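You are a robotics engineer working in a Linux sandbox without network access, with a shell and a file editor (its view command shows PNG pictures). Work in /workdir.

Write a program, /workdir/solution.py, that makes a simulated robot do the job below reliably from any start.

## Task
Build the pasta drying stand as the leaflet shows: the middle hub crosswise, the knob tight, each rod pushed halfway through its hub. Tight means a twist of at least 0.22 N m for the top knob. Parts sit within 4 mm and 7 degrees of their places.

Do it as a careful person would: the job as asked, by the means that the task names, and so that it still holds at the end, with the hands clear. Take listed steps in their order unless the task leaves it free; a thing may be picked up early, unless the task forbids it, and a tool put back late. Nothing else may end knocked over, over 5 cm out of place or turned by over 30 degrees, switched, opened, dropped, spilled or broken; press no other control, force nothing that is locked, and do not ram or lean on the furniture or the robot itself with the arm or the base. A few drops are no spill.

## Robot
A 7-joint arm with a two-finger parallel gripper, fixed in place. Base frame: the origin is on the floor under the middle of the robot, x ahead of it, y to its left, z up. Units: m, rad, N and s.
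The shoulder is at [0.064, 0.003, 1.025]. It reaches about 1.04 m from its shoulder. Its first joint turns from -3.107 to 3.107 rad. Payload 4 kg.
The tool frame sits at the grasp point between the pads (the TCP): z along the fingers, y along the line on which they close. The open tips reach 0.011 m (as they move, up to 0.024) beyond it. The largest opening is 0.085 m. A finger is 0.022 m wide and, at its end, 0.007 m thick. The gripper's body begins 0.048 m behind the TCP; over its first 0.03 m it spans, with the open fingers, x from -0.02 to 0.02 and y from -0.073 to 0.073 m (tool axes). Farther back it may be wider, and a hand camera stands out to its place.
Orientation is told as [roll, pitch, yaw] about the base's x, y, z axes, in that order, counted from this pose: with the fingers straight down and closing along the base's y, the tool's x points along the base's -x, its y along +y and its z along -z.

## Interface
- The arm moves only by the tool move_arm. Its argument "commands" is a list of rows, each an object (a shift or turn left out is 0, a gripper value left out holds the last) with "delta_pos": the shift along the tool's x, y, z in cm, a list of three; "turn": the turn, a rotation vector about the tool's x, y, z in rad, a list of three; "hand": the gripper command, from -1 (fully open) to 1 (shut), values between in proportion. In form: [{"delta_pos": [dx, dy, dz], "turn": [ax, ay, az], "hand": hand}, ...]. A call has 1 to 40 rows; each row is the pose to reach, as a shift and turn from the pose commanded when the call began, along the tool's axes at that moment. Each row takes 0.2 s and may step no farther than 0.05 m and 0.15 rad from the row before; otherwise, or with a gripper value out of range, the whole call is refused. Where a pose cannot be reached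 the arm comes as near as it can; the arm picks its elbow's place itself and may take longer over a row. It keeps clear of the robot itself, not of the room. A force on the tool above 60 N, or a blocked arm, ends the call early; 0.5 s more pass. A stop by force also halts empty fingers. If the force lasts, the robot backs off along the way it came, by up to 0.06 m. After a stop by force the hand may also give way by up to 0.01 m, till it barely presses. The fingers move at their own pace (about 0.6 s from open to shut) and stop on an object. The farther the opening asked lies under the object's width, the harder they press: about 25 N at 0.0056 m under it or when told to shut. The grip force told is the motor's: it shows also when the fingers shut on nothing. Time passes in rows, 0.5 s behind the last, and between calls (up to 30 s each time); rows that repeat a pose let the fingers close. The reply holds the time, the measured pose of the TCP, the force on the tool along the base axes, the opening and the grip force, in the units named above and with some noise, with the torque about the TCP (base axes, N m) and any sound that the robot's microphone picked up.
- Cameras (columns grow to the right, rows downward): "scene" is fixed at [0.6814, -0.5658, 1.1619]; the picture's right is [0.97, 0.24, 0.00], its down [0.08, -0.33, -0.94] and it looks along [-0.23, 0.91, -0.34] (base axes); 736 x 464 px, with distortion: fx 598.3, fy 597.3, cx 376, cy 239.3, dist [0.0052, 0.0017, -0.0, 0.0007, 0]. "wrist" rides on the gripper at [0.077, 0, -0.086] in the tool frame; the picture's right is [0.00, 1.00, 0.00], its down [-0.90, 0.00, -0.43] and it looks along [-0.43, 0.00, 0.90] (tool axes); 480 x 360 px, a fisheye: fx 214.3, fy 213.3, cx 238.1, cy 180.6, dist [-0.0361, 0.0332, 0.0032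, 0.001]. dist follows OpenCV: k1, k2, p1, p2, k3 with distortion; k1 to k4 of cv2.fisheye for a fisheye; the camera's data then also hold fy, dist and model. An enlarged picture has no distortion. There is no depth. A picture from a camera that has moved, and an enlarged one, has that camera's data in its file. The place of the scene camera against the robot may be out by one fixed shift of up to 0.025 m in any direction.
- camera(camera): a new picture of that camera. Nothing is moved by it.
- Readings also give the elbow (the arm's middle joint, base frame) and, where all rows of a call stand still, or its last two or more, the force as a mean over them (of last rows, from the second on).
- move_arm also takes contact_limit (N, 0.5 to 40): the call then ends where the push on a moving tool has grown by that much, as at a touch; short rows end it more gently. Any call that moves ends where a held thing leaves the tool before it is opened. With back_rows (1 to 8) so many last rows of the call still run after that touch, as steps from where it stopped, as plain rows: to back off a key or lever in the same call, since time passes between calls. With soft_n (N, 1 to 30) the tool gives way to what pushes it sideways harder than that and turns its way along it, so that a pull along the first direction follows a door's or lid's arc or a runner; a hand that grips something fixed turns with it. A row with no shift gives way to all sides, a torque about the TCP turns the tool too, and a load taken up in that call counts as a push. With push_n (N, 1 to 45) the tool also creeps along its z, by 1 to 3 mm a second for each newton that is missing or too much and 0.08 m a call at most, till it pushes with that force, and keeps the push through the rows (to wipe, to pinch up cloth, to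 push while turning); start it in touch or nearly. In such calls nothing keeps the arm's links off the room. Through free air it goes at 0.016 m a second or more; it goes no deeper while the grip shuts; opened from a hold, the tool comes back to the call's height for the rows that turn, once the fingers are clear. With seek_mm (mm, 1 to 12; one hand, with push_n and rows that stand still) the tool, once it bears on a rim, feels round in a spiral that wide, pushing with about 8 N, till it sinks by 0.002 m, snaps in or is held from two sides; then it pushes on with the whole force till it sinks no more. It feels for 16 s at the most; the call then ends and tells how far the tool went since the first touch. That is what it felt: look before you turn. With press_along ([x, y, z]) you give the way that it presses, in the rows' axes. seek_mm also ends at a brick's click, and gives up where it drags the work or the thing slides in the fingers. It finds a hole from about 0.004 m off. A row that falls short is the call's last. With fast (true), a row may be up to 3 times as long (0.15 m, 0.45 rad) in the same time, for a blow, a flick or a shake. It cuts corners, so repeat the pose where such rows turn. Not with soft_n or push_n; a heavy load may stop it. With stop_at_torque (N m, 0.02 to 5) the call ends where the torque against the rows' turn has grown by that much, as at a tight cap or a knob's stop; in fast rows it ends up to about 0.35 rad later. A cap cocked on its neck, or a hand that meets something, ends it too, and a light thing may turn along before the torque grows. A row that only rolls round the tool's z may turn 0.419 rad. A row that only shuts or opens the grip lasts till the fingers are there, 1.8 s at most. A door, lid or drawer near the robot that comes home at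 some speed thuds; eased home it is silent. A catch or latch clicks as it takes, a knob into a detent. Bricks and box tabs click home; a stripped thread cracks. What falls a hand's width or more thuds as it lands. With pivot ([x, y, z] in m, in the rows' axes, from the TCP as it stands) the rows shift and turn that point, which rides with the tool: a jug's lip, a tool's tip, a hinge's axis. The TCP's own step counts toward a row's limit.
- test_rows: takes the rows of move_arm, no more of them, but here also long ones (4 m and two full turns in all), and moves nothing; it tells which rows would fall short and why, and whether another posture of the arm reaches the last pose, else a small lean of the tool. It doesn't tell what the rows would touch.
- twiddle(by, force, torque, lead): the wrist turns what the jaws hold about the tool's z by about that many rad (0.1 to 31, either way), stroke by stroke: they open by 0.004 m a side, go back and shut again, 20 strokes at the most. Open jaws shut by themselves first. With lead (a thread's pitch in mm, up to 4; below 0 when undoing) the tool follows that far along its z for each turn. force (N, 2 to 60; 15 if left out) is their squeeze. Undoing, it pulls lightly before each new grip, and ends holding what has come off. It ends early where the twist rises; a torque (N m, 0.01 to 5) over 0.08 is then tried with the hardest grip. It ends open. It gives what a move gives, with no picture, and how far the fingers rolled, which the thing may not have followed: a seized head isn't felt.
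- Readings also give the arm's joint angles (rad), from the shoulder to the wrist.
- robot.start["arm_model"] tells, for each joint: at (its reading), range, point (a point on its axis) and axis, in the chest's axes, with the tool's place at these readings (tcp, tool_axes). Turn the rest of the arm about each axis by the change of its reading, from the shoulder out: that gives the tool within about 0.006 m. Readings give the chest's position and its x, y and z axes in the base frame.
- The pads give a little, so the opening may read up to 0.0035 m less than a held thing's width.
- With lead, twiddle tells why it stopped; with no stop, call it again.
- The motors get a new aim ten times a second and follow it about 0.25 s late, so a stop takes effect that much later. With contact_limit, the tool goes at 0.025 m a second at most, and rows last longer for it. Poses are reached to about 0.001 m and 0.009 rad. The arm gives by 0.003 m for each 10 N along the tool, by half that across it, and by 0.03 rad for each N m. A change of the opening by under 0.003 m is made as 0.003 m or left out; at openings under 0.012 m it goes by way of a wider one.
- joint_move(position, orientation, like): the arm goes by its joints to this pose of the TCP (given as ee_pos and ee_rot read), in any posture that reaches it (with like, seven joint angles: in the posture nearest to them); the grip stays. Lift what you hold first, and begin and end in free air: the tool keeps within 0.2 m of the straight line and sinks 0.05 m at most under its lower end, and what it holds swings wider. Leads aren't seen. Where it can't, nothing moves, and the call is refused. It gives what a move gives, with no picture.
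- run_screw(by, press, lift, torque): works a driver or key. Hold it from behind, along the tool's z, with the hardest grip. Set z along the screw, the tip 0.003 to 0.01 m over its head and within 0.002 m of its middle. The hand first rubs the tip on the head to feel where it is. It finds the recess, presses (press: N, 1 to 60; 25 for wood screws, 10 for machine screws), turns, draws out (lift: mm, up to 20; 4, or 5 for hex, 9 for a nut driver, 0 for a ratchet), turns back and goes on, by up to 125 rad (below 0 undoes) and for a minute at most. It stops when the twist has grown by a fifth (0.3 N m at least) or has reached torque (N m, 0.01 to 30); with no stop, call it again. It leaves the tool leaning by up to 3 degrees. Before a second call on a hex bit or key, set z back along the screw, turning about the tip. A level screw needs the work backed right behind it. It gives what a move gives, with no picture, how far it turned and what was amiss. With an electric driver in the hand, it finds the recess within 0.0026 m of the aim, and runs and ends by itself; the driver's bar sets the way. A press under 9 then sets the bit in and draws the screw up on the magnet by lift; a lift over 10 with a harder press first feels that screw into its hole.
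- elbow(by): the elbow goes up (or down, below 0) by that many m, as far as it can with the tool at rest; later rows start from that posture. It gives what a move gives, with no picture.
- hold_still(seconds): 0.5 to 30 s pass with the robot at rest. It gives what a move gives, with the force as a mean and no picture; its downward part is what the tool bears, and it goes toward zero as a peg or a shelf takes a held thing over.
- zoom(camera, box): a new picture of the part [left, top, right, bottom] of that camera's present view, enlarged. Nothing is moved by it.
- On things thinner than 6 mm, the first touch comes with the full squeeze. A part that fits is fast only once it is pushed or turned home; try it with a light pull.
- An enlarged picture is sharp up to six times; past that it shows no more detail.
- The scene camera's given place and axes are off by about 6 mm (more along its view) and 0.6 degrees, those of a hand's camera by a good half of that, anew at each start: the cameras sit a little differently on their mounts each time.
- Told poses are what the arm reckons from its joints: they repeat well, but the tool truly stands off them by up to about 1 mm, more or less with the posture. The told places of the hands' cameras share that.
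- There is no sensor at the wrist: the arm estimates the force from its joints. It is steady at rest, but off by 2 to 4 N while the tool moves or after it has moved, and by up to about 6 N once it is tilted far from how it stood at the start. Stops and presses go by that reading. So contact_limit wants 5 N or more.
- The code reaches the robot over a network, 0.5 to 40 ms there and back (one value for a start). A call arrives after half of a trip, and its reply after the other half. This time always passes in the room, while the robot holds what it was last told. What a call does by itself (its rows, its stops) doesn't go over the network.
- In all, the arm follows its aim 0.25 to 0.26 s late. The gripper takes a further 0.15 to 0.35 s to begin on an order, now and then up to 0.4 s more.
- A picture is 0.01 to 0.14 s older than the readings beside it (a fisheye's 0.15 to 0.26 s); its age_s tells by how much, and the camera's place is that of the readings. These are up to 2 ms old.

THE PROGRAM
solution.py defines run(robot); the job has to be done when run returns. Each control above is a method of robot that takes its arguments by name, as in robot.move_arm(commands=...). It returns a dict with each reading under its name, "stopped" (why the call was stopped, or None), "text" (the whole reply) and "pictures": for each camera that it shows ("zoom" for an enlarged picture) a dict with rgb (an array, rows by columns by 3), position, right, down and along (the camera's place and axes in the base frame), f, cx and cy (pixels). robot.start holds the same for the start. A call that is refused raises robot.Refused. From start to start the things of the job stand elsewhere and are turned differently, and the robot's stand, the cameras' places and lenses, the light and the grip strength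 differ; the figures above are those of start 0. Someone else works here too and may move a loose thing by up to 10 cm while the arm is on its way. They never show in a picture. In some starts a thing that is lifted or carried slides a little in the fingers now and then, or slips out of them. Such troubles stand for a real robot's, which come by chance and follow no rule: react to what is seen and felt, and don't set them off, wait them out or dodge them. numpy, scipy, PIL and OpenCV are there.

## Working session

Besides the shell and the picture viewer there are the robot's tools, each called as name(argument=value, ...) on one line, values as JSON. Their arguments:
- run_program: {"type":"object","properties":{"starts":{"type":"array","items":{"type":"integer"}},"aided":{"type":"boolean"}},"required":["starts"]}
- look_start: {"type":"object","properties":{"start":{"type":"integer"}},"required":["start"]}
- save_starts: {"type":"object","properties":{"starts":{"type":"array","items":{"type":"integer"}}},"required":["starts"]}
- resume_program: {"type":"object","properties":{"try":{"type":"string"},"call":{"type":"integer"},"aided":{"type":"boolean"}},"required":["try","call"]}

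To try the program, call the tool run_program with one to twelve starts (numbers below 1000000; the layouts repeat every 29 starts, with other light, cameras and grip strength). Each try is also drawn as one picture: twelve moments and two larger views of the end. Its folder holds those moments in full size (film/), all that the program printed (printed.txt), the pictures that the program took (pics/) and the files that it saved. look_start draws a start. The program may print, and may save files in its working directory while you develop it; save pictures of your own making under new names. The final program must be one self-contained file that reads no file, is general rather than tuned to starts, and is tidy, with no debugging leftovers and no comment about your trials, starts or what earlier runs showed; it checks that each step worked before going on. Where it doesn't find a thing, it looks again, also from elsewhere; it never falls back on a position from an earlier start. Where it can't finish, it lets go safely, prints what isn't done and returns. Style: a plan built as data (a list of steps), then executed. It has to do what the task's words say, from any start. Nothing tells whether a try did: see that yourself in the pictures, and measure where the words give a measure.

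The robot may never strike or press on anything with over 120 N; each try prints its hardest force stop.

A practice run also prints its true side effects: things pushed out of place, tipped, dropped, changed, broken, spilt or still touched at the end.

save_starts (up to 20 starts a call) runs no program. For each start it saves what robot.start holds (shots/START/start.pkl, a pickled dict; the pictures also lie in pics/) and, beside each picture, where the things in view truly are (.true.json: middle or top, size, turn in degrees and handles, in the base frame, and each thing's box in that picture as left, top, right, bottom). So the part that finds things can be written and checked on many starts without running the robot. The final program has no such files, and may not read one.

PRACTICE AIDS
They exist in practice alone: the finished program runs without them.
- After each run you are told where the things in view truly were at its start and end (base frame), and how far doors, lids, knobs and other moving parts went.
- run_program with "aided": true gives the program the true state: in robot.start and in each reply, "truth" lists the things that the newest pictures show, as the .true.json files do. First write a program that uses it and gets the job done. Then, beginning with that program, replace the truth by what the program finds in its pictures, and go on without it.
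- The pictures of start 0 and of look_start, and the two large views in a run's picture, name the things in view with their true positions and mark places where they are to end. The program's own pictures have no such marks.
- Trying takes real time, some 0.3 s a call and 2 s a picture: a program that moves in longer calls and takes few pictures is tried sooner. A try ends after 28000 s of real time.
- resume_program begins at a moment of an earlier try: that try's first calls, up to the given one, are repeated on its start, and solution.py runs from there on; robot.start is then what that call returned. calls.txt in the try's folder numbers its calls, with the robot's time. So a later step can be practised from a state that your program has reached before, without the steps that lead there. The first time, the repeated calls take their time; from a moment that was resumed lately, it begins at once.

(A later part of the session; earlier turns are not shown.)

```bash
cd /workdir && cat src/g_room.py src/h_scout.py
```

```text
# ---------------------------------------------------------------- camera and room

HOVER = 0.055
SLACK = 0.014
COUNT = {"collar": 3, "hub": 3, "knob": 1, "rod": 6}
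Grasp = namedtuple("Grasp", "cost part pose hold width opening")
Way = namedtuple("Way", "cost place poses")


class Trouble(Exception):
    """Something did not work out; the step can be tried again."""


class Unclear(Trouble):
    def __str__(self):
        return "the held part is not to be made out"


class NoWay(Trouble):
    def __str__(self):
        return "there is no clear way"


class StandMoved(Trouble):
    def __str__(self):
        return "the stand is not where it was"


class Camera:
    """Takes pictures with the hand camera, once the arm is at rest."""

    name = "wrist"

    def __init__(self, robot, arm):
        picture = robot.start["pictures"][self.name]
        axes = Rotation.from_matrix(np.c_[picture["right"], picture["down"], picture["along"]])
        self.robot, self.arm, self.first, self.lens = robot, arm, picture, Lens(picture)
        self.mount = inverse(arm.place) @ frame(picture["position"], axes.as_matrix())

    def wide(self):
        self.arm.rest()
        picture = self.robot.camera(camera=self.name)["pictures"][self.name]
        return View(picture, self.arm.place, self.mount, self.arm.width)

    def close_up(self, points, margin):
        """An enlarged view of these points and a margin (m) around them."""
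        self.arm.rest()
        local = placed(inverse(self.arm.place @ self.mount), np.atleast_2d(points))
        pixels, spare = self.lens.pixels(local), margin * self.lens.focal / norm(local)[:, None]
        low = np.clip((pixels - spare).min(0), 0, self.lens.size)
        high = np.clip((pixels + spare).max(0), 0, self.lens.size)
        half = np.maximum((high - low) / 2, self.lens.size.min() / 10).astype(int)
        middle = np.clip((low + high) / 2, half, self.lens.size - half).astype(int)
        box = np.r_[middle - half, middle + half].tolist()
        picture = self.robot.zoom(camera=self.name, box=box)["pictures"]["zoom"]
        return View(picture, self.arm.place, self.mount, self.arm.width)

    def shows(self, points, others=()):
        """Which of the points a picture from here would show."""
        return View(self.first, self.arm.place, self.mount, self.arm.width).shows(points, others)

    def rod_in_view(self, rod, others=()):
        """The points along a rod that a picture from here would show, or else its middle."""
        points = rod.points_along(ALONG_ROD)
        seen = self.shows(points, others)
        return points[seen] if seen.any() else rod.position[None]

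    def pose_for(self, target, distance, heading, lean, above):
        """The tool pose that shows a target at a distance, an angle above the picture's middle."""
        pose = np.array([0, 0, 0, heading, 0, lean])
        place = tool_frame(pose) @ self.mount
        sight = np.cos(above) * place[:3, 2] - np.sin(above) * place[:3, 1]
        return self.arm.unwound(shifted(pose, target - distance * sight - place[:3, 3]))


class SceneCamera(Camera):
    """The fixed camera, which sees from the side what the hand camera sees only from above."""

    name, is_calibrated = "scene", False

    @property
    def mount(self):
        return inverse(self.arm.place) @ self.place

    @mount.setter
    def mount(self, mount):
        self.place = self.arm.place @ mount


class Room:
    """Where everything is, and how the hand gets about between it."""

    def __init__(self, arm):
        self.arm = arm
        self.foot = self.board = self.leaflet = None
        self.tops = []                      # the board and the table
        self.fixtures = [Thing("robot", frame(arm.shoulder))]
        self.loose, self.stack, self.rods = [], [], {}
        self.rack = []                      # where the rods lay at first
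        self.held = self.hold = None        # the part in the hand, and its place in the tool frame

    @property
    def load(self):
        return self.held and (self.held.kind, self.hold)

    def in_sight(self, *but):
        """Everything that may hide something else."""
        if self.held:
            self.held.place = self.arm.place @ self.hold
        things = [self.foot, self.leaflet, self.held, *self.loose, *self.stack, *self.rods.values()]
        return [thing for thing in things if thing and thing not in but]

    def obstacles(self, *but):
        return self.in_sight(self.held, *but) + self.fixtures

    def missing(self, kind):
        """How many parts of a kind are nowhere known."""
        return COUNT[kind] - sum(thing.kind == kind for thing in self.in_sight())

    def forget(self, part):
        self.loose = [thing for thing in self.loose if thing is not part]
        self.rods = {hole: rod for hole, rod in self.rods.items() if rod is not part}

    def is_vacant(self, point):
        """Whether no known collar, hub or knob is at a point."""
        return all(part.distance(point) > 0.008
                   for part in self.loose + self.stack if part.kind != "rod")

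    def is_over_board(self, thing):
        """Whether it is over the board, and well off the strips of table along its sides."""
        offset = np.abs(placed(inverse(self.board.place), thing.position)[:2])
        return (offset < BOARD[:2] / 2 - [0, 0.05]).all()

    def is_astray(self, part):
        """Whether it is a rod in none of the rack's slots, or another part right at the foot."""
        if part.kind != "rod":
            return norm((part.position - self.foot.position)[:2]) < 0.105
        points = part.points_along([-0.07, 0.07])
        return min((Thing("rod", slot).distance(points).max() for slot in self.rack), default=0) > 0

    def is_covered(self, part):
        """Whether a rod is in the way of lifting the part."""
        middles, radii = part_balls(part.kind)
        above = placed(part.place, middles)[:, None] + np.outer(np.arange(1, 6) * 0.008, Z)
        return any(thing.distance(above).min() < radii[0] - 0.002
                   for thing in self.in_sight(part) if thing.kind == "rod")

    def may_lie(self, rod, doubt):
        """Whether a rod has room at its place near the board, give or take a doubt (m)."""
        points = rod.points_along(ALONG_ROD[1:-1])
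        gap = min(thing.distance(points).min() for thing in self.in_sight() + [self.board])
        table = self.board.position[2] - BOARD[2]
        return (self.board.distance(points).min() < 0.25
                and min(gap, rod.position[2] - table) > SIZE["rod"][0] / 2 - doubt)

    def settle(self, rod):
        """Lays a rod that is nearly flat on a top onto it."""
        for height in np.add(self.rest_heights(rod.position), SIZE["rod"][0] / 2):
            if np.abs(rod.points_along(ROD_ENDS)[:, 2] - height).max() < 0.004:
                rod.place = rod_frame([*rod.position[:2], height], rod.axis * (X + Y))

    def rest_heights(self, spot):
        """The heights of the tops that a part near a spot may rest on."""
        level, heights = self.foot.position[2], []
        if self.board.distance(spot * [1, 1, 0] + level * Z) < 0.03:
            heights.append(level)
        if (np.abs(placed(inverse(self.board.place), spot)[:2]) > BOARD[:2] / 2 - 0.04).any():
            heights.append(level - BOARD[2])
        if norm((spot - self.foot.position)[:2]) < 0.1:
            heights.append(level + DISC_TOP)
        if any(Thing("rod", slot).distance(spot) < 0.02 for slot in self.rack):
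            heights.append(level + RACK_HEIGHT + SIZE["rod"][0] / 2)
        return heights

    def move_stand(self, place):
        """Notes that the foot, with all that it carries, is at a new place."""
        change = place @ inverse(self.foot.place)
        for thing in [self.foot, *self.stack, *self.rods.values()]:
            thing.place = change @ thing.place

    def clearance(self, poses, width, things, load=None):
        """The gap between things and the arm at each pose; load is a kind and its hold."""
        frames = tool_frame(np.atleast_2d(poses))
        middles, radii = hand_balls(width)
        if load:
            load_middles, load_radii = part_balls(load[0])
            middles, radii = np.r_[middles, placed(load[1], load_middles)], np.r_[radii, load_radii]
        points = middles @ frames[:, :3, :3].transpose(0, 2, 1) + frames[:, None, :3, 3]
        _, elbow, wrist = self.arm.posture(frames)
        points = np.concatenate([points, np.linspace(wrist, elbow, 6, axis=1)], axis=1)
        radii = np.r_[radii, np.full(6, 0.055)]
        gaps = [(thing.distance(points) - radii).min(1) for thing in things]
        return np.min(gaps, axis=0) if gaps else np.full(len(frames), np.inf)

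    def gaps(self, poses):
        """The room around the arm, with its present opening and load, at each pose."""
        return self.clearance(poses, self.arm.width, self.obstacles() + self.tops, self.load)

    def detours(self, start, goal):
        """Lists of poses to pass on the way, the shortest first."""
        top = self.foot.position[2] + STUD_TOP
        ways = [[]]
        for height in np.arange(min(start[2], goal[2]) + 0.02, top + 0.15, 0.035):
            first, last = (shifted(pose, max(height - pose[2], 0) * Z) for pose in (start, goal))
            ways += [[first], [last], [first, last]]
            for heading, radius in itertools.product(np.arange(10) * np.pi / 5, (0.16, 0.24)):
                spot = self.foot.position + radius * toward(heading)
                for share in (0, 0.5, 1):
                    aside = np.r_[spot[:2], height, start[3:] + share * (goal[3:] - start[3:])]
                    ways += [[aside], [first, aside, last]]
        return sorted(ways, key=lambda way: norm(np.diff([start, *way, goal], axis=0)[:, :3]).sum())

    def route(self, goal):
        """Poses that lead the hand, and what it holds, clear of everything to a goal."""
        start = self.arm.pose
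        ends = self.gaps([start, goal])
        least_ease = min(0, *self.arm.ease([start, goal]))
        for (margin, strain), way in itertools.product(((0.02, 0.02), (0.006, 0.02), (0.006, 0.5)),
                                                       self.detours(start, goal)):
            for step, turn in ((0.08, 0.5), (0.012, 0.06)):
                path = along_path([start, *way, goal], step, turn)
                gone = norm(path[:, None, :3] - np.array([start, goal])[:, :3])
                near_ends = np.maximum(ends - 0.003 + 0.1 * gone, np.minimum(ends, 0.003) - 0.0005)
                needed = np.minimum(margin, near_ends.min(1))
                is_strained = self.arm.ease(path).min() < least_ease - strain
                if is_strained or (self.gaps(path) < needed).any():
                    break
            else:
                return [*way, goal]
        raise NoWay

    def grasps(self, part, leans, depths, offsets=(0,), rolls=(0,)):
        """The free ways to take a part; the first lean, depth and offset are the best.

        The part's middle, or a point of a rod an offset from it along the hand's heading, comes
        to lie a depth beyond the TCP. In its hold, a rod points ahead, and a block points up.
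        Rods near the foot cost less, as the rods in the stand will soon hang over them.
        """
        if part.kind in ("knob", "rod") and abs(part.axis[2]) > 0.9:
            sides = [(toward(heading), SIZE[part.kind][0]) for heading in np.arange(6) * np.pi / 6]
        elif part.kind in ("knob", "rod"):
            sides = [(unit(np.cross(part.axis, Z)), SIZE[part.kind][0])]
        else:
            sides = [(axis, width) for axis, width in zip(part.place[:3, :3].T, SIZE[part.kind])
                     if abs(axis[2]) < 0.6]
        others = self.obstacles(part)
        later = 30 * norm(part.position - self.foot.position) * (part.kind == "rod")
        for (across, width), sign in itertools.product(sides, (1, -1)):
            heading, slope = heading_of(sign * across) + QUARTER, -np.arcsin(sign * across[2])
            flip = part.axis @ {"rod": toward(heading), "knob": part.axis}.get(part.kind, Z) < 0
            place = part.place @ frame(turn=flip * np.pi * X)
            ahead = place[:3, 2] * (part.kind == "rod")
            for lean, offset, depth, roll in itertools.product(leans, offsets, depths, rolls):
                turn = [heading, slope + roll, lean + np.arcsin(ahead[2])]
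                pose = self.arm.unwound(backed(np.r_[part.position + offset * ahead, turn], depth))
                floor = self.clearance(pose, width, self.tops)[0]
                if floor < (0.003 if depth < depths[-1] else 0.0008):
                    continue
                approach = along_path([backed(pose, HOVER), pose], 0.012)
                ease = self.arm.ease(approach).min()
                for spare in (0.018, 0.009) if ease > 0 else ():
                    opening = min(width + spare, 0.085)
                    room = self.clearance(approach, opening, others).min()
                    if room > 0.002:
                        cost = (2 * abs(lean - leans[0]) + 40 * abs(depth - depths[0])
                                + 10 * abs(offset - offsets[0]) + 3 * abs(roll) + 15 * width
                                + 2 * max(0.2 - ease, 0) - 60 * min(room, spare / 2)
                                + self.arm.effort(pose) + later)
                        hold = inverse(tool_frame(pose)) @ place
                        yield Grasp(cost, part, pose, hold, width, opening)
                        break

    def strain(self, poses, grasp):
        """A cost for the joints and the hand coming near their bounds; infinite beyond them."""
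        ease = self.arm.ease(poses).min()
        things = self.obstacles(grasp.part) + self.tops
        room = ease > 0 and self.clearance(poses, grasp.opening, things).min()
        return 2 * max(0.2 - ease, 0) + 30 * max(0.012 - room, 0) if room > 0.002 else np.inf

    def free_spots(self, but):
        """Points on the board with room around them, at several distances from the robot."""
        spots = grid(BOARD[0] / 2, 0.02)
        is_inside = (np.abs(spots[:, :2]) < BOARD[:2] / 2 - 0.04).all(1)
        spots = placed(self.board.place, spots[is_inside])
        room = np.min([thing.distance(spots + 0.015 * Z) for thing in self.obstacles(but)], axis=0)
        far = norm((spots - self.arm.shoulder)[:, :2])
        return [spots[np.argmin(np.abs(far - wanted) - 2 * np.minimum(room, 0.09))]
                for wanted in (0.48, 0.57, 0.66)]


# ---------------------------------------------------------------- finding things

WORK_HEIGHT = 0.85
OVERHEAD = 0.125
LOOKING_DOWN = 0.44
DRIFT = 0.35
CALIBRATION = [(0.6, 0), (0, 0), (0.25, -2.1), (0.25, 0), (0.25, 2.1)]  # leans and wrist turns


class Scout:
    """Moves about and looks, to keep the things of the room where they truly are."""

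    def __init__(self, robot):
        self.robot, self.arm = robot, Arm(robot)
        self.camera, self.scene = Camera(robot, self.arm), SceneCamera(robot, self.arm)
        self.room = Room(self.arm)

    def mind_grip(self):
        """Raises Trouble if the held part has left the hand, which then opens."""
        arm, room = self.arm, self.room
        has_left = "left the tool" in (arm.stopped or "")
        if arm.stopped:
            arm.rest()
        if room.held and (has_left or arm.width < SIZE[room.held.kind].min() - 0.005):
            arm.open_to(np.abs(room.hold[1, :3]) @ SIZE[room.held.kind] + SLACK)
            room.held = None
            raise Trouble("the part slipped out of the fingers")

    def right_elbow(self):
        """Sets the elbow, which drifts aside as the tool moves, back on top.

        The tool swerves meanwhile; if that takes more room than there is, it is done higher up.
        """
        arm, room, here = self.arm, self.room, self.arm.pose
        if DRIFT < arm.drift < QUARTER and abs(arm.joints[1]) > 0.2:
            arm.read(self.robot.elbow(by=0.3))
        swerve = 0.01 + 0.04 * min(arm.drift, 1.5) ** 2
        if arm.drift > DRIFT and room.gaps(arm.pose)[0] > swerve:
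            arm.swing(arm.pose)
        elif arm.drift > 3 * DRIFT:
            high = np.r_[here[:2], arm.shoulder[2] + OVERHEAD, here[3:]]
            gaps = room.gaps(along_path([here, high], 0.012))
            if gaps.min() > 0.005 and gaps[-1] > swerve and arm.ease(high)[0] > -0.2:
                arm.follow([high])
                arm.swing(high)
                arm.follow([here])

    def go(self, pose):
        arm = self.arm
        self.mind_grip()
        for goal in along_path([arm.pose, *self.room.route(pose)], 0.16, 1.2)[1:]:
            self.right_elbow()
            arrived = arm.follow([goal])
            self.mind_grip()
            if not arrived or norm(arm.pose[:3] - goal[:3]) > 0.006:
                arm.barred.append(goal)
                raise Trouble("the hand did not get where it should")

    def sights(self, target, distance, slant, but=()):
        """Goes to one place after another that shows a target, at a slant from straight down."""
        arm, room, tried = self.arm, self.room, []
        poses = np.array([
            self.camera.pose_for(target, far * distance, heading, lean, slant + LOOKING_DOWN - lean)
            for far, heading, lean in itertools.product(
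                (1, 1.3, 1.7), arm.pose[3] + np.arange(16) * np.pi / 8, (0.2, LOOKING_DOWN, 0.75))
            if -0.15 < slant + LOOKING_DOWN - lean < 0.62])
        eyes = (tool_frame(poses) @ self.camera.mount)[:, :3, 3]
        free = (arm.ease(poses) > 0.05) & (room.gaps(poses) > 0.02)
        costs = [arm.effort(pose) + 6 * norm(eye - target) for pose, eye in zip(poses, eyes)]
        for index in np.argsort(costs):
            if (free[index] and all(abs(wrap(poses[index, 3] - heading)) > 0.9 for heading in tried)
                    and not any(thing.hides(target[None], eyes[index], 0.01)[0]
                                for thing in room.in_sight(room.held, *but))):
                tried.append(poses[index, 3])
                with contextlib.suppress(NoWay):
                    self.go(poses[index])
                    yield

    def overlook(self, azimuth):
        """Goes high up, from where the camera looks straight down on the work."""
        arm = self.arm
        pose = np.r_[arm.shoulder + 0.36 * toward(azimuth) + OVERHEAD * Z, azimuth, 0, LOOKING_DOWN]
        if self.room.tops:
            self.go(pose)
        else:
            arm.shift(max(pose[2] - arm.pose[2], 0) * Z)
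        if not arm.swing(pose):
            arm.follow([pose])

    def spot_foot(self):
        """Looks round for the foot, first where the scene camera looks."""
        eye, along = self.scene.place[:3, 3], self.scene.place[:3, 2]
        azimuth = self.arm.azimuth(eye + along * (WORK_HEIGHT - eye[2]) / min(along[2], -0.1))
        for turn in (0, 0.6, -0.6, 1.2, -1.2, 1.8, -1.8):
            self.overlook(azimuth + turn)
            view = self.camera.wide()
            foot, score = best_fit(spot_feet(view), view, [0.01, 0.01, 0.02, 0, 0, 0], reach=0.01)
            if score > 0.45:
                near = self.camera.close_up(foot.position + 0.1 * Z, 0.13)
                foot, score = best_fit(foot.spins(), near, [0.01, 0.01, 0.02, 0, 0, 0.1],
                                       reach=0.01)
            if score > 0.45:
                return foot, view
        raise Trouble("the foot is not to be seen")

    def calibrate(self):
        """Measures the foot, and with it the camera's place on the hand, from several sides."""
        arm, camera, foot = self.arm, self.camera, self.room.foot
        views = []
        for lean, turn in CALIBRATION:
            aimed = np.r_[foot.position + STUD_TOP * Z, arm.azimuth(foot.position), 0, lean]
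            pose = arm.pose_of(tool_frame(aimed) @ frame(-0.06 * Z, turn * Z))
            if arm.ease(pose)[0] > 0:
                self.go(pose)
                views.append(camera.close_up(foot.position + 0.04 * Z, 0.13))
        if len(views) < 2:
            raise Trouble("the foot is out of reach")
        adjust = partial(fit, foot, views, [0.01, 0.01, 0.01, 0, 0, 0.1],
                         mount_spread=[0.004] * 3 + [0.007] * 3)
        adjust(reach=0.015)
        foot.place = best_fit(foot.spins(), views[0], [0.002, 0.002, 0.002, 0, 0, 0.1])[0].place
        adjust(reach=0.008)
        score = adjust(reach=0.002)
        if score < 0.75:
            raise Trouble("the foot's outline does not fit")
        camera.mount = views[0].mount

    def calibrate_scene(self):
        """Measures the scene camera's place by the foot and the parts around it."""
        scene, room = self.scene, self.room
        view = scene.close_up(room.foot.corners, 0.05)
        for seen in likeliest([room.foot], view, grid(0.048, 0.003, view.place[:3, :2].T)):
            view.mount = inverse(view.tool) @ frame(room.foot.position - seen.position) @ view.place
        adjust = partial(fit, room.foot, view, STILL, room.in_sight(),
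                         mount_spread=[0.015] * 3 + [0.01] * 3)
        adjust(reach=0.006)
        if adjust(reach=0.003, landmarks=room.loose + room.stack) > 0.65:
            scene.mount, scene.is_calibrated = view.mount, True

    def find_stand(self):
        """Finds the foot, the board that it stands on and the leaflet."""
        room = self.room
        room.foot, view = self.spot_foot()
        room.leaflet = spot_leaflet(view, room.foot)[0]
        self.calibrate()
        view.mount = self.camera.mount
        for _ in itertools.chain([None], self.sights(room.foot.position, 0.5, 0.2, [room.foot])):
            view = view or self.camera.wide()
            leaflet, score = spot_leaflet(view, room.foot)
            room.leaflet = leaflet if score > 0.5 else None
            room.board, score = spot_board(view, room.foot, room.in_sight())
            if score > 0.5:
                room.tops = [room.board, Thing("table", room.board.place)]
                return
            view = None
        raise Trouble("the board is not to be seen")

    def scan(self, hints=()):
        """Adds the missing parts that are to be seen from here, or at hints, to the loose ones."""
        room, camera = self.room, self.camera
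        view, level = camera.wide(), room.foot.position[2]
        for colour, kinds in (("red", ("hub", "knob")), ("pale", ("collar",))):
            alike = [thing for thing in room.in_sight()
                     if thing.solids[0].colour in (colour, "pale")
                     and (colour == "pale" or thing is not room.foot)]
            blobs = spot_blobs(view, colour, level + 0.022, alike)
            for spot in [*hints, *(spot for spot in blobs if room.board.distance(spot) < 0.2)][:10]:
                wanted = [kind for kind in kinds if room.missing(kind)]
                if wanted and room.is_vacant(spot):
                    part, score = identify(camera.close_up(spot, 0.06), wanted, spot,
                                           room.rest_heights(spot), room.in_sight())
                    if score > 0.7 and room.is_vacant(part.position):
                        room.loose.append(part)
        if room.missing("rod"):
            self.scan_rack(view)
        if room.missing("rod") and room.rack:
            self.scan_strays(view)

    def scan_rack(self, view):
        room = self.room
        for rod in spot_rods(view, room.foot.position[2] + RACK_HEIGHT, room.in_sight()):
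            if (room.missing("rod") and room.is_over_board(rod) and self.measure_rod(rod, 5) > 0.85
                    and room.may_lie(rod, 0.003) and not room.is_astray(rod)):
                room.loose.append(rod)

    def scan_strays(self, view):
        """Finds rods that lie anyhow: each is guessed from here, then measured from other sides."""
        room, camera, others = self.room, self.camera, self.room.in_sight()
        heights = room.foot.position[2] + np.array([0.012, 0.07, 0.13, 0.19])
        choose = partial(best_fit, spread=[0.02] * 3 + [0.15] * 3, others=others)
        stripes = [rod for height in heights[::2] for rod in spot_rods(view, height, others)[:4]]
        suspects = []
        for stripe in stripes:
            near = camera.close_up(camera.rod_in_view(stripe), 0.06)
            rod = choose(lookalikes(stripe, view.eye, heights), near)[0]
            rod, score = choose(rod.slides(0.006, 12), near)
            if score > 0.7 and room.may_lie(rod, 0.015) and shows_end(rod, near, others):
                suspects.append((score, rod, [near]))
        for _, rod, views in sorted(suspects, key=lambda suspect: -suspect[0]):
            for _ in itertools.islice(self.sights(rod.position, 0.35, 0.4), 2):
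                views.append(camera.close_up(camera.rod_in_view(rod), 0.03))
                rod, score = choose(rod.slides(0.006, 3), views, reach=0.008)
            if len(views) > 1 and score > 0.7 and room.may_lie(rod, 0.004):
                room.settle(rod)
                room.loose.append(rod)
                return

    def search(self, kinds):
        """Looks from one place after another, till all parts of these kinds are known."""
        arm, room = self.arm, self.room
        spots = [placed(room.board.place, [x, y, 0])
                 for y in (0, 0.2, -0.2) for x in (-0.25, 0, 0.25)]
        spots[:3] = sorted(spots[:3], key=lambda spot: norm(spot - arm.pose[:3]))
        tours = [(self.sights(spot, 0.42, 0, room.in_sight()), ()) for spot in spots]
        over_disc = room.foot.position + (DISC_TOP + 0.022) * Z
        round_foot = (self.sights(over_disc, 0.3, 0.35, room.in_sight()),
                      over_disc + circle(0.055, count=8))
        for tour, hints in tours[:3] + [round_foot] * 3 + tours[3:] + tours[:3]:
            if not any(map(room.missing, kinds)):
                return
            for _ in itertools.islice(tour, 1):
                self.scan(hints)

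    def measure_rod(self, rod, slides=0):
        """Fits a rod of known height to what the camera sees of it; gives the score."""
        view = self.camera.close_up(self.camera.rod_in_view(rod), 0.02 + 0.006 * slides)
        choose = partial(best_fit, views=view, spread=[0, 0.005, 0.01, 0.03, 0, 0],
                         others=self.room.in_sight(rod), axes=rod.place[:3, :3], reach=0.005)
        best = choose([rod.moved(aside * rod.place[:3, 1], yaw * Z)
                       for aside in (-0.006, 0, 0.006) for yaw in (-0.025, 0, 0.025)])[0]
        best, score = choose(best.slides(0.006, slides))
        rod.place = best.place
        return score

    def measure_end(self, rod):
        """Slides a rod along itself till its nearest end in view fits; tells whether one does."""
        others = self.room.in_sight(rod)
        ends = [end for end in rod.points_along(ROD_ENDS)
                if self.camera.shows(end + np.outer([-0.015, 0, 0.015], rod.axis), others).all()]
        if not ends:
            return False
        view = self.camera.close_up(min(ends, key=lambda end: norm(end - self.arm.pose[:3])), 0.025)
        best, score = best_fit(rod.slides(0.004, 4), view, [0.0005, 0.003, 0.003, 0, 0, 0], others,
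                               axes=rod.place[:3, :3], reach=0.003)
        if score > 0.7:
            rod.place = rod.moved(rod.axis * ((best.position - rod.position) @ rod.axis)).place
        return score > 0.7

    def look_again(self, part):
        """Measures a loose part anew; forgets it, and looks round, if it is no longer there."""
        room = self.room
        is_loose = part in room.loose
        if part.kind == "rod":
            found = self.measure_rod(part) > 0.7
            if found:
                self.measure_end(part)
        else:
            view = self.camera.close_up(part.position, 0.06)
            found = fit(part, view, [0.003, 0.003, 0.001, 0, 0, 0.1], room.in_sight(part)) > 0.78
            if not found:
                other, score = identify(view, [part.kind], part.position,
                                        room.rest_heights(part.position), room.in_sight(part))
                found = score > 0.68
                part.place = other.place if found else part.place
        if not found:
            room.forget(part)
        if not found and is_loose:
            self.scan()
            self.search([part.kind])
        return found

    def measure_stand(self):
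        """Corrects the stand's place by a look at the top of its post."""
        room = self.room
        foot, others = room.foot.moved(), room.in_sight(room.foot)
        view = self.camera.close_up(foot.position + POST_TOP * Z, 0.02)
        if fit(foot, view, [0.002, 0.002, 0, 0, 0, 0.05], others, reach=0.003) < 0.6:
            raise StandMoved
        room.move_stand(foot.place)

    def find_stand_again(self):
        """Looks from above for the foot; the highest hub, or else the post, tells its heading."""
        room, camera = self.room, self.camera
        mark = [room.foot, *(part for part in room.stack if part.kind == "hub")][-1]
        for _ in itertools.islice(self.sights(room.foot.position, 0.45, 0, room.in_sight()), 4):
            view, others = camera.wide(), [room.held] if room.held else []
            foot, score = best_fit(likeliest([room.foot], view, grid(0.13, 0.005), others), view,
                                   [0.01, 0.01, 0, 0, 0, 0], others, reach=0.01)
            if score > 0.4:
                room.move_stand(foot.place)
                guesses = [mark.moved(turn=yaw * Z) for yaw in np.arange(-4, 5) * 0.17]
                found, score = best_fit(guesses, camera.close_up(mark.corners, 0.02),
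                                        [0.003, 0.003, 0, 0, 0, 0.1], room.in_sight(mark))
                if score > 0.55:
                    return room.move_stand(found.place @ inverse(mark.place) @ room.foot.place)
```

```bash
cd /workdir && cat src/i_hand.py src/c_shapes.py; cat build.sh
```

```text
# ---------------------------------------------------------------- handling parts

DEPTHS = (0.012, 0.016, 0.020, 0.024)
MANNERS = {"collar": dict(leans=(0.35, 0.5, 0.2), depths=DEPTHS),
           "hub": dict(leans=(0.35, 0.5, 0.2), depths=DEPTHS),
           "knob": dict(leans=(0, 0.15, 0.35), depths=(0.010, 0.014, 0.018)),
           "rod": dict(leans=(0.44, 0.6, 0.28), depths=(0.012, 0.014), offsets=(0.02,))}
ANY_LEAN = (0, 0.18, -0.18, 0.35, -0.35, 0.5, -0.5, 0.6, 0.7, -0.7, 0.87, -0.87)
ANY_MANNER = dict.fromkeys(SIZE, dict(leans=ANY_LEAN, depths=(0.004, 0.008, *DEPTHS)))
ANY_MANNER["rod"] = dict(leans=(0, 0.18, 0.44), depths=(0.008, 0.012, 0.016, 0.019, 0.0205),
                         offsets=(0, 0.03, -0.03, 0.055, -0.055, 0.09, -0.09, 0.12, -0.12))
IN_GRIP = np.array([0.003, 0.0015, 0.003, 0.005, 0.08, 0.005])


class Hand(Scout):
    """Takes parts and lets them go. A function ways(grasp) tells where a part so held can go."""

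    def __init__(self, robot):
        super().__init__(robot)
        self.chance = np.random.default_rng(0)

    def choose(self, parts, manner, ways):
        """The best grasp, of any of the parts, that leaves a way to go on; or None."""
        grasps = [grasp for part in parts for grasp in self.room.grasps(part, **manner)
                  if part not in self.room.loose or not self.room.is_covered(part)]
        best, least = None, np.inf
        for grasp in sorted(grasps, key=lambda grasp: grasp.cost):
            if grasp.cost < least:
                cost = grasp.cost + min((way.cost for way in ways(grasp)), default=np.inf)
                if cost < least:
                    best, least = grasp, cost
        return best

    def open_ways(self, ways):
        """The ways that the held part can go, the best first."""
        arm, room = self.arm, self.room
        grasp = Grasp(0, room.held, arm.pose, room.hold, arm.width, arm.width + SLACK)
        return sorted((way for way in ways(grasp) if way.cost < np.inf),
                      key=lambda way: way.cost + arm.effort(way.poses[0]) / 2)

    def best_way(self, ways):
        return next(iter(self.open_ways(ways)), None)

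    def feel(self, shift, limit=6, step=0.003):
        """Shifts the tool slowly; tells whether it met nothing."""
        free = self.arm.shift(shift, step, contact_limit=limit)
        self.mind_grip()
        return free

    def close_on(self, grasp):
        """Goes down from the hover onto a part and grips it."""
        arm, room = self.arm, self.room
        arm.follow([grasp.pose], 0.006, contact_limit=8)
        if norm(arm.pose[:3] - grasp.pose[:3]) < 0.003:
            arm.open_to(0)
            if -0.005 < arm.width - grasp.width < 0.003:
                miss = inverse(arm.place) @ tool_frame(grasp.pose)
                room.forget(grasp.part)
                room.held = grasp.part
                room.hold = frame(miss[:3, 3] * (X + Z), turn_of(miss) * Y) @ grasp.hold
                return
            arm.open_to(grasp.opening)
        arm.follow([backed(arm.pose, HOVER)])
        if grasp.part in room.loose:
            room.forget(grasp.part)
        raise Trouble("the fingers did not close on the part")

    def grip(self, parts, manner, ways):
        """Grips one of the parts that parts() lists, after a look from just above it.

        Tells whether any of them can be gripped in this manner.
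        """
        arm, seen = self.arm, None
        for _ in range(10):
            grasp = seen and self.choose([seen], manner, ways) or self.choose(parts(), manner, ways)
            if not grasp:
                return False
            hover = backed(grasp.pose, HOVER)
            is_near = grasp.part is seen and arm.effort(hover) < 0.06
            if abs(arm.width - grasp.opening) > 0.003:
                arm.open_to(grasp.opening)
            self.go(hover)
            if is_near:
                self.close_on(grasp)
                return True
            seen = grasp.part if self.look_again(grasp.part) else None
        raise Trouble("the part keeps moving")

    def lift(self):
        """Lifts the held part: off the post, or straight up, or else back along the fingers."""
        arm, room = self.arm, self.room
        offset = placed(arm.place, room.hold[:3, 3]) - room.foot.position
        is_on_post = norm(offset[:2]) < 0.008
        goal = shifted(arm.pose, (STUD_TOP + 0.025 - offset[2] if is_on_post else 0.045) * Z)
        gaps = room.clearance([(arm.pose + goal) / 2, goal], arm.width, room.obstacles(), room.load)
        arm.follow([goal if is_on_post or gaps.min() > 0.005 else backed(arm.pose, HOVER)], 0.02)
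        self.mind_grip()

    def measure_hold(self):
        """Measures how the part lies in the fingers."""
        arm, room = self.arm, self.room
        arm.rest()
        self.mind_grip()
        others, part, axes = room.in_sight(room.held), room.held, arm.place[:3, :3]
        view = self.camera.close_up(part.corners, 0.014)
        slid = [part.moved(shift, pitch * axes[:, 1]) for pitch in (0, -0.25, 0.25)
                for shift in grid(0.006, 0.006, axes.T[::2])]
        scores = np.array([fit(guess, view, IN_GRIP, others, axes) for guess in slid])
        doubts = [10 * norm(guess.position - part.position)
                  + 0.2 * norm(turn_of(guess.place @ inverse(part.place))) for guess in slid]
        best = np.argmax(scores - doubts)
        self.note_hold(slid[best], scores[best])

    def measure_rod_hold(self, hub=None):
        """Measures how a rod lies in the fingers; a hub near its tip corrects the scene camera."""
        arm, room = self.arm, self.room
        arm.rest()
        self.mind_grip()
        others, rod, axes = room.in_sight(room.held), room.held, arm.place[:3, :3]
        choose = partial(best_fit, spread=IN_GRIP * [1, 1, 1, 1, 0.4, 1], others=others, axes=axes)
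        views = [self.camera.close_up(self.camera.rod_in_view(rod), 0.02)]
        if self.scene.is_calibrated:
            side = self.scene.close_up(np.vstack([rod.corners, (hub or rod).corners]), 0.025)
            if hub and fit(hub, side, STILL, room.in_sight(), reach=0.003,
                           mount_spread=[0.001] * 3 + [0] * 3) < 0.6:
                side.mount = self.scene.mount
            tipped = [rod.moved(depth * axes[:, 2], pitch * axes[:, 1])
                      for depth in np.arange(-1, 3) * 0.006 for pitch in np.arange(-8, 9) * 0.05]
            best, score = choose(tipped, side)
            if score > 0.55:
                rod, views = best, views + [side]
        self.note_hold(*choose(rod.slides(0.005, 5), views))

    def note_hold(self, part, score):
        if score < 0.55:
            raise Unclear
        self.room.hold = inverse(self.arm.place) @ part.place

    def release(self, away=HOVER):
        """Opens the fingers a little and draws them back; gives the part, where it was let go."""
        arm, room = self.arm, self.room
        part, room.held = room.held, None
        part.place = arm.place @ room.hold
        arm.open_to(arm.width + SLACK)
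        arm.follow([backed(arm.pose, away)], 0.02)
        return part

    def resting_places(self, grasp):
        """The ways to put a part down: best a rod on the rack, and others upright on the board."""
        arm, room, kind, hold = self.arm, self.room, grasp.part.kind, grasp.hold
        places = [slot @ frame(turn=flip * np.pi * X)
                  for slot in room.rack for flip in (0, 1) if kind == "rod"]
        upright = hold[:3, 2] if abs(hold[1, 2]) < 0.7 else hold[:3, 0]
        leans = wrap(np.arctan2(upright[0], -upright[2]) + np.arange(4) * QUARTER)
        leans, headings = leans[np.abs(leans) < 1.2], np.arange(-2, 3) * np.pi / 4
        for spot, lean, heading in itertools.product(room.free_spots(grasp.part), leans, headings):
            turn = (tool_frame([0, 0, 0, arm.azimuth(spot) + heading, 0, lean]) @ hold)[:3, :3]
            height = np.abs(turn[2]) @ SIZE[kind]
            if height < 0.1:
                places.append(frame(spot + height / 2 * Z, turn))
        others = room.in_sight(grasp.part)
        for place, drop in itertools.product(places, (0.001, 0.004, 0.012)):
            pose = shifted(arm.pose_of(place @ inverse(hold)), drop * Z)
            poses = [shifted(pose, 0.03 * Z), pose, backed(pose, HOVER)]
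            fitness = {"rod": not room.is_astray(Thing(kind, place)),
                       "knob": place[2, 2]}.get(kind, abs(place[2, 2]))
            cost = 5 * (1 - fitness) + 200 * drop + room.strain(poses, grasp)
            if cost < np.inf and room.clearance(pose, 0, others, (kind, hold)) > 0.004:
                yield Way(cost, place, poses)

    def set_down(self, is_handy=bool):
        """Puts the held part down where is_handy(part) holds, or else at any of the best places."""
        kind = self.room.held.kind
        measure = self.measure_rod_hold if kind == "rod" else self.measure_hold
        with contextlib.suppress(Unclear):
            measure()
        ways = self.open_ways(self.resting_places)
        if not ways:
            raise Trouble("there is no place to put the part")
        best = [way for way in ways if way.cost < ways[0].cost + 0.3]
        way = next((way for way in ways if is_handy(Thing(kind, way.place))),
                   best[self.chance.integers(len(best))])
        self.go(way.poses[0])
        self.feel(way.poses[1][:3] - self.arm.pose[:3])
        self.room.loose.append(self.release())

    def fetch(self, kind, ways):
        """Gets a part into the hand so that it has a way to go on, turning it over if need be."""
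        room = self.room

        def parts():
            return [part for part in room.loose if part.kind == kind]

        def strays():
            return [part for part in parts() if room.is_astray(part)]

        manners = [(MANNERS[kind], ways), (ANY_MANNER[kind], self.resting_places)]
        for _ in range(4):
            if room.held and room.held.kind == kind and self.best_way(ways):
                return
            if room.held:
                self.set_down(lambda part: self.choose([part], MANNERS[kind], ways))
            self.search([kind])
            if not any(self.grip(some, *manner) for some in (strays, parts) for manner in manners):
                break
            self.lift()
        for part in parts():
            room.forget(part)
        raise Trouble(f"no {kind} can be taken")

# ---------------------------------------------------------------- shapes

def circle(radius, z=0.0, count=48):
    angles = np.linspace(0, 2 * np.pi, count, endpoint=False)
    radius = radius / np.cos(np.pi / count) ** 0.5
    return np.c_[radius * np.cos(angles), radius * np.sin(angles), np.full(count, z)]


def square(side, z):
    return np.array([[1, 1, 0], [-1, 1, 0], [-1, -1, 0], [1, -1, 0]]) * side / 2 + z * Z


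def both_faces(loop, normal):
    """A mark on one face, and its mirror image on the opposite face."""
    return [(loop, normal), (loop * (1 - 2 * np.abs(normal)), -normal)]


def creases(size):
    """The edges of a block, each as a mark on two faces."""
    half, marks = np.array(size) / 2 - 0.0002, []
    for one, other in itertools.combinations([X, Y, Z, -X, -Y, -Z], 2):
        if one @ other == 0:
            ends = one + other + np.outer([-0.9, 0.9], np.cross(one, other))
            marks.append((ends * half, np.array([one, other])))
    return marks


class Solid:
    """The convex hull of points, grown by a fillet. Marks are loops drawn on its faces."""

    def __init__(self, points, fillet=0.0, marks=(), colour=None, is_round=False):
        self.points, self.fillet, self.marks = np.array(points, float), fillet, marks
        self.colour, self.is_round = colour, is_round
        low, high = self.points.min(0), self.points.max(0)
        self.middle, self.half = (low + high) / 2, (high - low) / 2

    def distance(self, points):
        """The signed distance from its bounding box, or cylinder if it is round."""
        offset = np.abs(points - self.middle)
        if self.is_round:
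            beyond = np.stack([norm(offset[..., :2]), offset[..., 2]], -1) - self.half[1:]
        else:
            beyond = offset - self.half
        return norm(np.maximum(beyond, 0)) + np.minimum(beyond.max(-1), 0) - self.fillet

    def rim(self, eye):
        """The loop of points that bounds it as seen from the eye."""
        rays = self.points - eye
        axis = unit(unit(rays).mean(0))
        right = unit(np.cross(axis, np.eye(3)[np.argmin(np.abs(axis))]))
        flat = rays @ np.c_[right, np.cross(axis, right)] / np.maximum(rays @ axis, 1e-3)[:, None]
        return self.points[cv2.convexHull(flat.astype(np.float32), returnPoints=False)[:, 0]]

    def hides(self, points, eye, margin):
        rim = self.rim(eye)
        outward = unit(np.cross(np.roll(rim, -1, 0) - rim, rim - eye))
        sight = unit(points - eye)
        inside = (sight @ outward.T).max(1) * norm(self.middle - eye) < self.fillet + margin
        gaps = self.distance(points)
        return inside & (self.distance(points - 1e-4 * sight) < gaps) | (gaps < -0.001)


def block(size, middle=(0, 0, 0), fillet=0.0, **looks):
    corners = np.array(list(itertools.product((-1, 1), repeat=3)))
    return Solid(corners * (np.array(size) / 2 - fillet) + middle, fillet, **looks)


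def turned(profile, **looks):
    """A solid about the z axis, from pairs of height and radius."""
    return Solid(np.vstack([circle(radius, z) for z, radius in profile]), is_round=True, **looks)


class Thing:
    """One of the SHAPES at a place."""

    def __init__(self, kind, place):
        self.kind, self.place, self.solids = kind, place, SHAPES[kind]

    @property
    def position(self):
        return self.place[:3, 3]

    @property
    def axis(self):
        return self.place[:3, 2]

    @property
    def corners(self):
        return placed(self.place, np.vstack([solid.points for solid in self.solids]))

    def points_along(self, distances):
        return self.position + np.outer(distances, self.axis)

    def slides(self, step, count):
        """Copies, moved along its axis by up to count steps either way."""
        return [self.moved(number * step * self.axis) for number in range(-count, count + 1)]

    def moved(self, shift=(0, 0, 0), turn=(0, 0, 0)):
        """A copy, shifted and turned about its own origin."""
        return Thing(self.kind, nudged(self.place, np.r_[shift, turn], np.eye(3)))

    def spins(self):
        """Copies at all headings within a quarter turn."""
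        return [self.moved(turn=yaw * Z) for yaw in np.arange(6) * QUARTER / 6]

    def distance(self, points):
        local = placed(inverse(self.place), points)
        return np.min([solid.distance(local) for solid in self.solids], axis=0)

    def hides(self, points, eye, margin=0.001):
        local = inverse(self.place)
        return np.any([solid.hides(placed(local, points), placed(local, eye), margin)
                       for solid in self.solids], axis=0)


SIZE = {"collar": np.array([0.026, 0.026, 0.036]), "hub": np.array([0.066, 0.040, 0.028]),
        "knob": np.array([0.038, 0.038, 0.034]), "rod": np.array([0.010, 0.010, 0.280])}
ALONG_ROD = np.linspace(-0.14, 0.14, 29)
ROD_ENDS = ALONG_ROD[[0, -1]]
BOARD = np.array([0.78, 0.31, 0.012])
BORE = 0.015
RACK_HEIGHT = 0.019
DISC_TOP, SOCKET_TOP, POST_TOP, STUD_TOP = 0.022, 0.070, 0.261, 0.276
HOLE_OFFSET = 0.020
MAST = np.array([-0.102, 0.144, 0.15])  # the robot's own pole, from its shoulder
ROD_HOLES = [mark for x in (-HOLE_OFFSET, HOLE_OFFSET) for mark in both_faces(
    circle(0.0057)[:, [0, 2, 1]] + [x, SIZE["hub"][1] / 2, 0], Y)]
BLOCK_MARKS = {kind: both_faces(square(BORE, SIZE[kind][2] / 2), Z) + holes + creases(SIZE[kind])
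               for kind, holes in (("collar", []), ("hub", ROD_HOLES))}
SHAPES = {
    "foot": [turned([(0.002, 0.080), (0.019, 0.080), (0.0212, 0.079), (DISC_TOP, 0.077)],
                    colour="pale"),
             turned([(DISC_TOP, 0.0298), (0.029, 0.0278), (0.044, 0.016)]),
             turned([(0.044, 0.016), (SOCKET_TOP, 0.016)]),
             block((0.014, 0.014, POST_TOP - SOCKET_TOP), (0, 0, (POST_TOP + SOCKET_TOP) / 2),
                   0.0007, marks=[(square(0.0138, POST_TOP), Z)]),
             turned([(POST_TOP, 0.0039), (STUD_TOP - 0.001, 0.0039), (STUD_TOP, 0.0032)])],
    "board": [block(BOARD, (0, 0, -BOARD[2] / 2), colour="dark")],
    "table": [block((3, 3, 0.1), (0, 0, -0.05 - BOARD[2]))],
    "rails": [block((0.022, 0.05, 0.016), (0.009, 0, z)) for z in (-0.085, 0.085)],
    "robot": [turned([(-0.3, 0.075), (0.06, 0.075)]), block((0.05, 0.05, 0.9), MAST, 0.025)],
    "leaflet": [block((0.42, 0.002, 0.297), (0, 0, 0.1485), colour="pale")],
    "collar": [block(SIZE["collar"], fillet=0.0007, colour="pale", marks=BLOCK_MARKS["collar"])],
    "hub": [block(SIZE["hub"], fillet=0.0007, colour="red", marks=BLOCK_MARKS["hub"])],
    "knob": [turned([(-0.010, 0.012), (-0.005, 0.0188), (0.009, 0.0188), (0.012, 0.0168),
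                     (0.015, 0.011), (0.017, 0.005)], colour="red"),
             turned([(-0.017, 0.012), (-0.010, 0.012)], colour="red")],
    "rod": [turned([(-0.14, 0.003), (-0.136, 0.005), (0.136, 0.005), (0.14, 0.003)])],
}


def hand_balls(width):
    """Balls that fill the hand at an opening: middles in the tool frame, and radii."""
    tip = 0.024 - 0.057 * (1 - np.sqrt(1 - (width / 0.114 - 0.09) ** 2))
    face = width / 2
    finger = [(x, face + 0.0035, tip - back, 0.0036)
              for x in (-0.008, 0, 0.008) for back in (0.003, 0.009, 0.015)]
    knuckle, joint = (face + 0.0235, tip - 0.051), (0.058, -0.063 - 0.28 * width)
    for x in (-0.005, 0.005):
        finger += [(x, face + 0.0065, tip - back, 0.0066) for back in (0.024, 0.034)]
        finger += [(2 * x, face + 0.012, tip - 0.044, 0.009)]
        finger += [(x, *at, 0.009) for at in np.linspace(knuckle, joint, 4)]
    palm = [(x, y, z, 0.013) for x in (-0.009, 0.009) for y in (0, 0.018, 0.036)
            for z in (-0.061, -0.08)]
    box = [(-0.047, 0.008, z, 0.013) for z in (-0.085, -0.103)]
    cameras = [(0.081, 0.004, -0.096, 0.021), (0.055, 0.004, -0.115, 0.018)]
    cameras += [(0.072, y, -0.148, 0.018) for y in (0.01, 0.032)]
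    half = np.array(finger + palm + box + cameras)
    wrist = [(0, 0, z, 0.041 if z > -0.14 else 0.05) for z in np.linspace(-0.115, -0.31, 7)]
    balls = np.r_[half, half * [1, -1, 1, 1], wrist]
    return balls[:, :3], balls[:, 3]


def part_balls(kind):
    """Balls that fill a part: middles in its own frame, and radii."""
    radius = min(SIZE[kind].min() / 2, 0.007)
    spans = [np.linspace(-half, half, int(np.ceil(half / radius)) + 1)
             for half in SIZE[kind] / 2 - radius]
    middles = np.array(list(itertools.product(*spans)))
    return middles, np.full(len(middles), radius)

#!/bin/bash
# ./build.sh [dev] [extra python]
cd /workdir; cat src/[a-z]_*.py > solution.py
if [ "$1" = dev ]; then
  echo "_TRACED = 'find_stand_again scan search calibrate look_again measure_end find_in_hole measure_hold measure_rod_hold calibrate_scene scan_rack scan_strays measure_stand set_down is_seated turn_knob find_on_post start_rod stroke push_rod is_centred release fetch'.split()" >> solution.py
  cat dev/trace.py >> solution.py; echo "$2" >> solution.py
fi
python3 -m py_compile solution.py && wc -l solution.py
```

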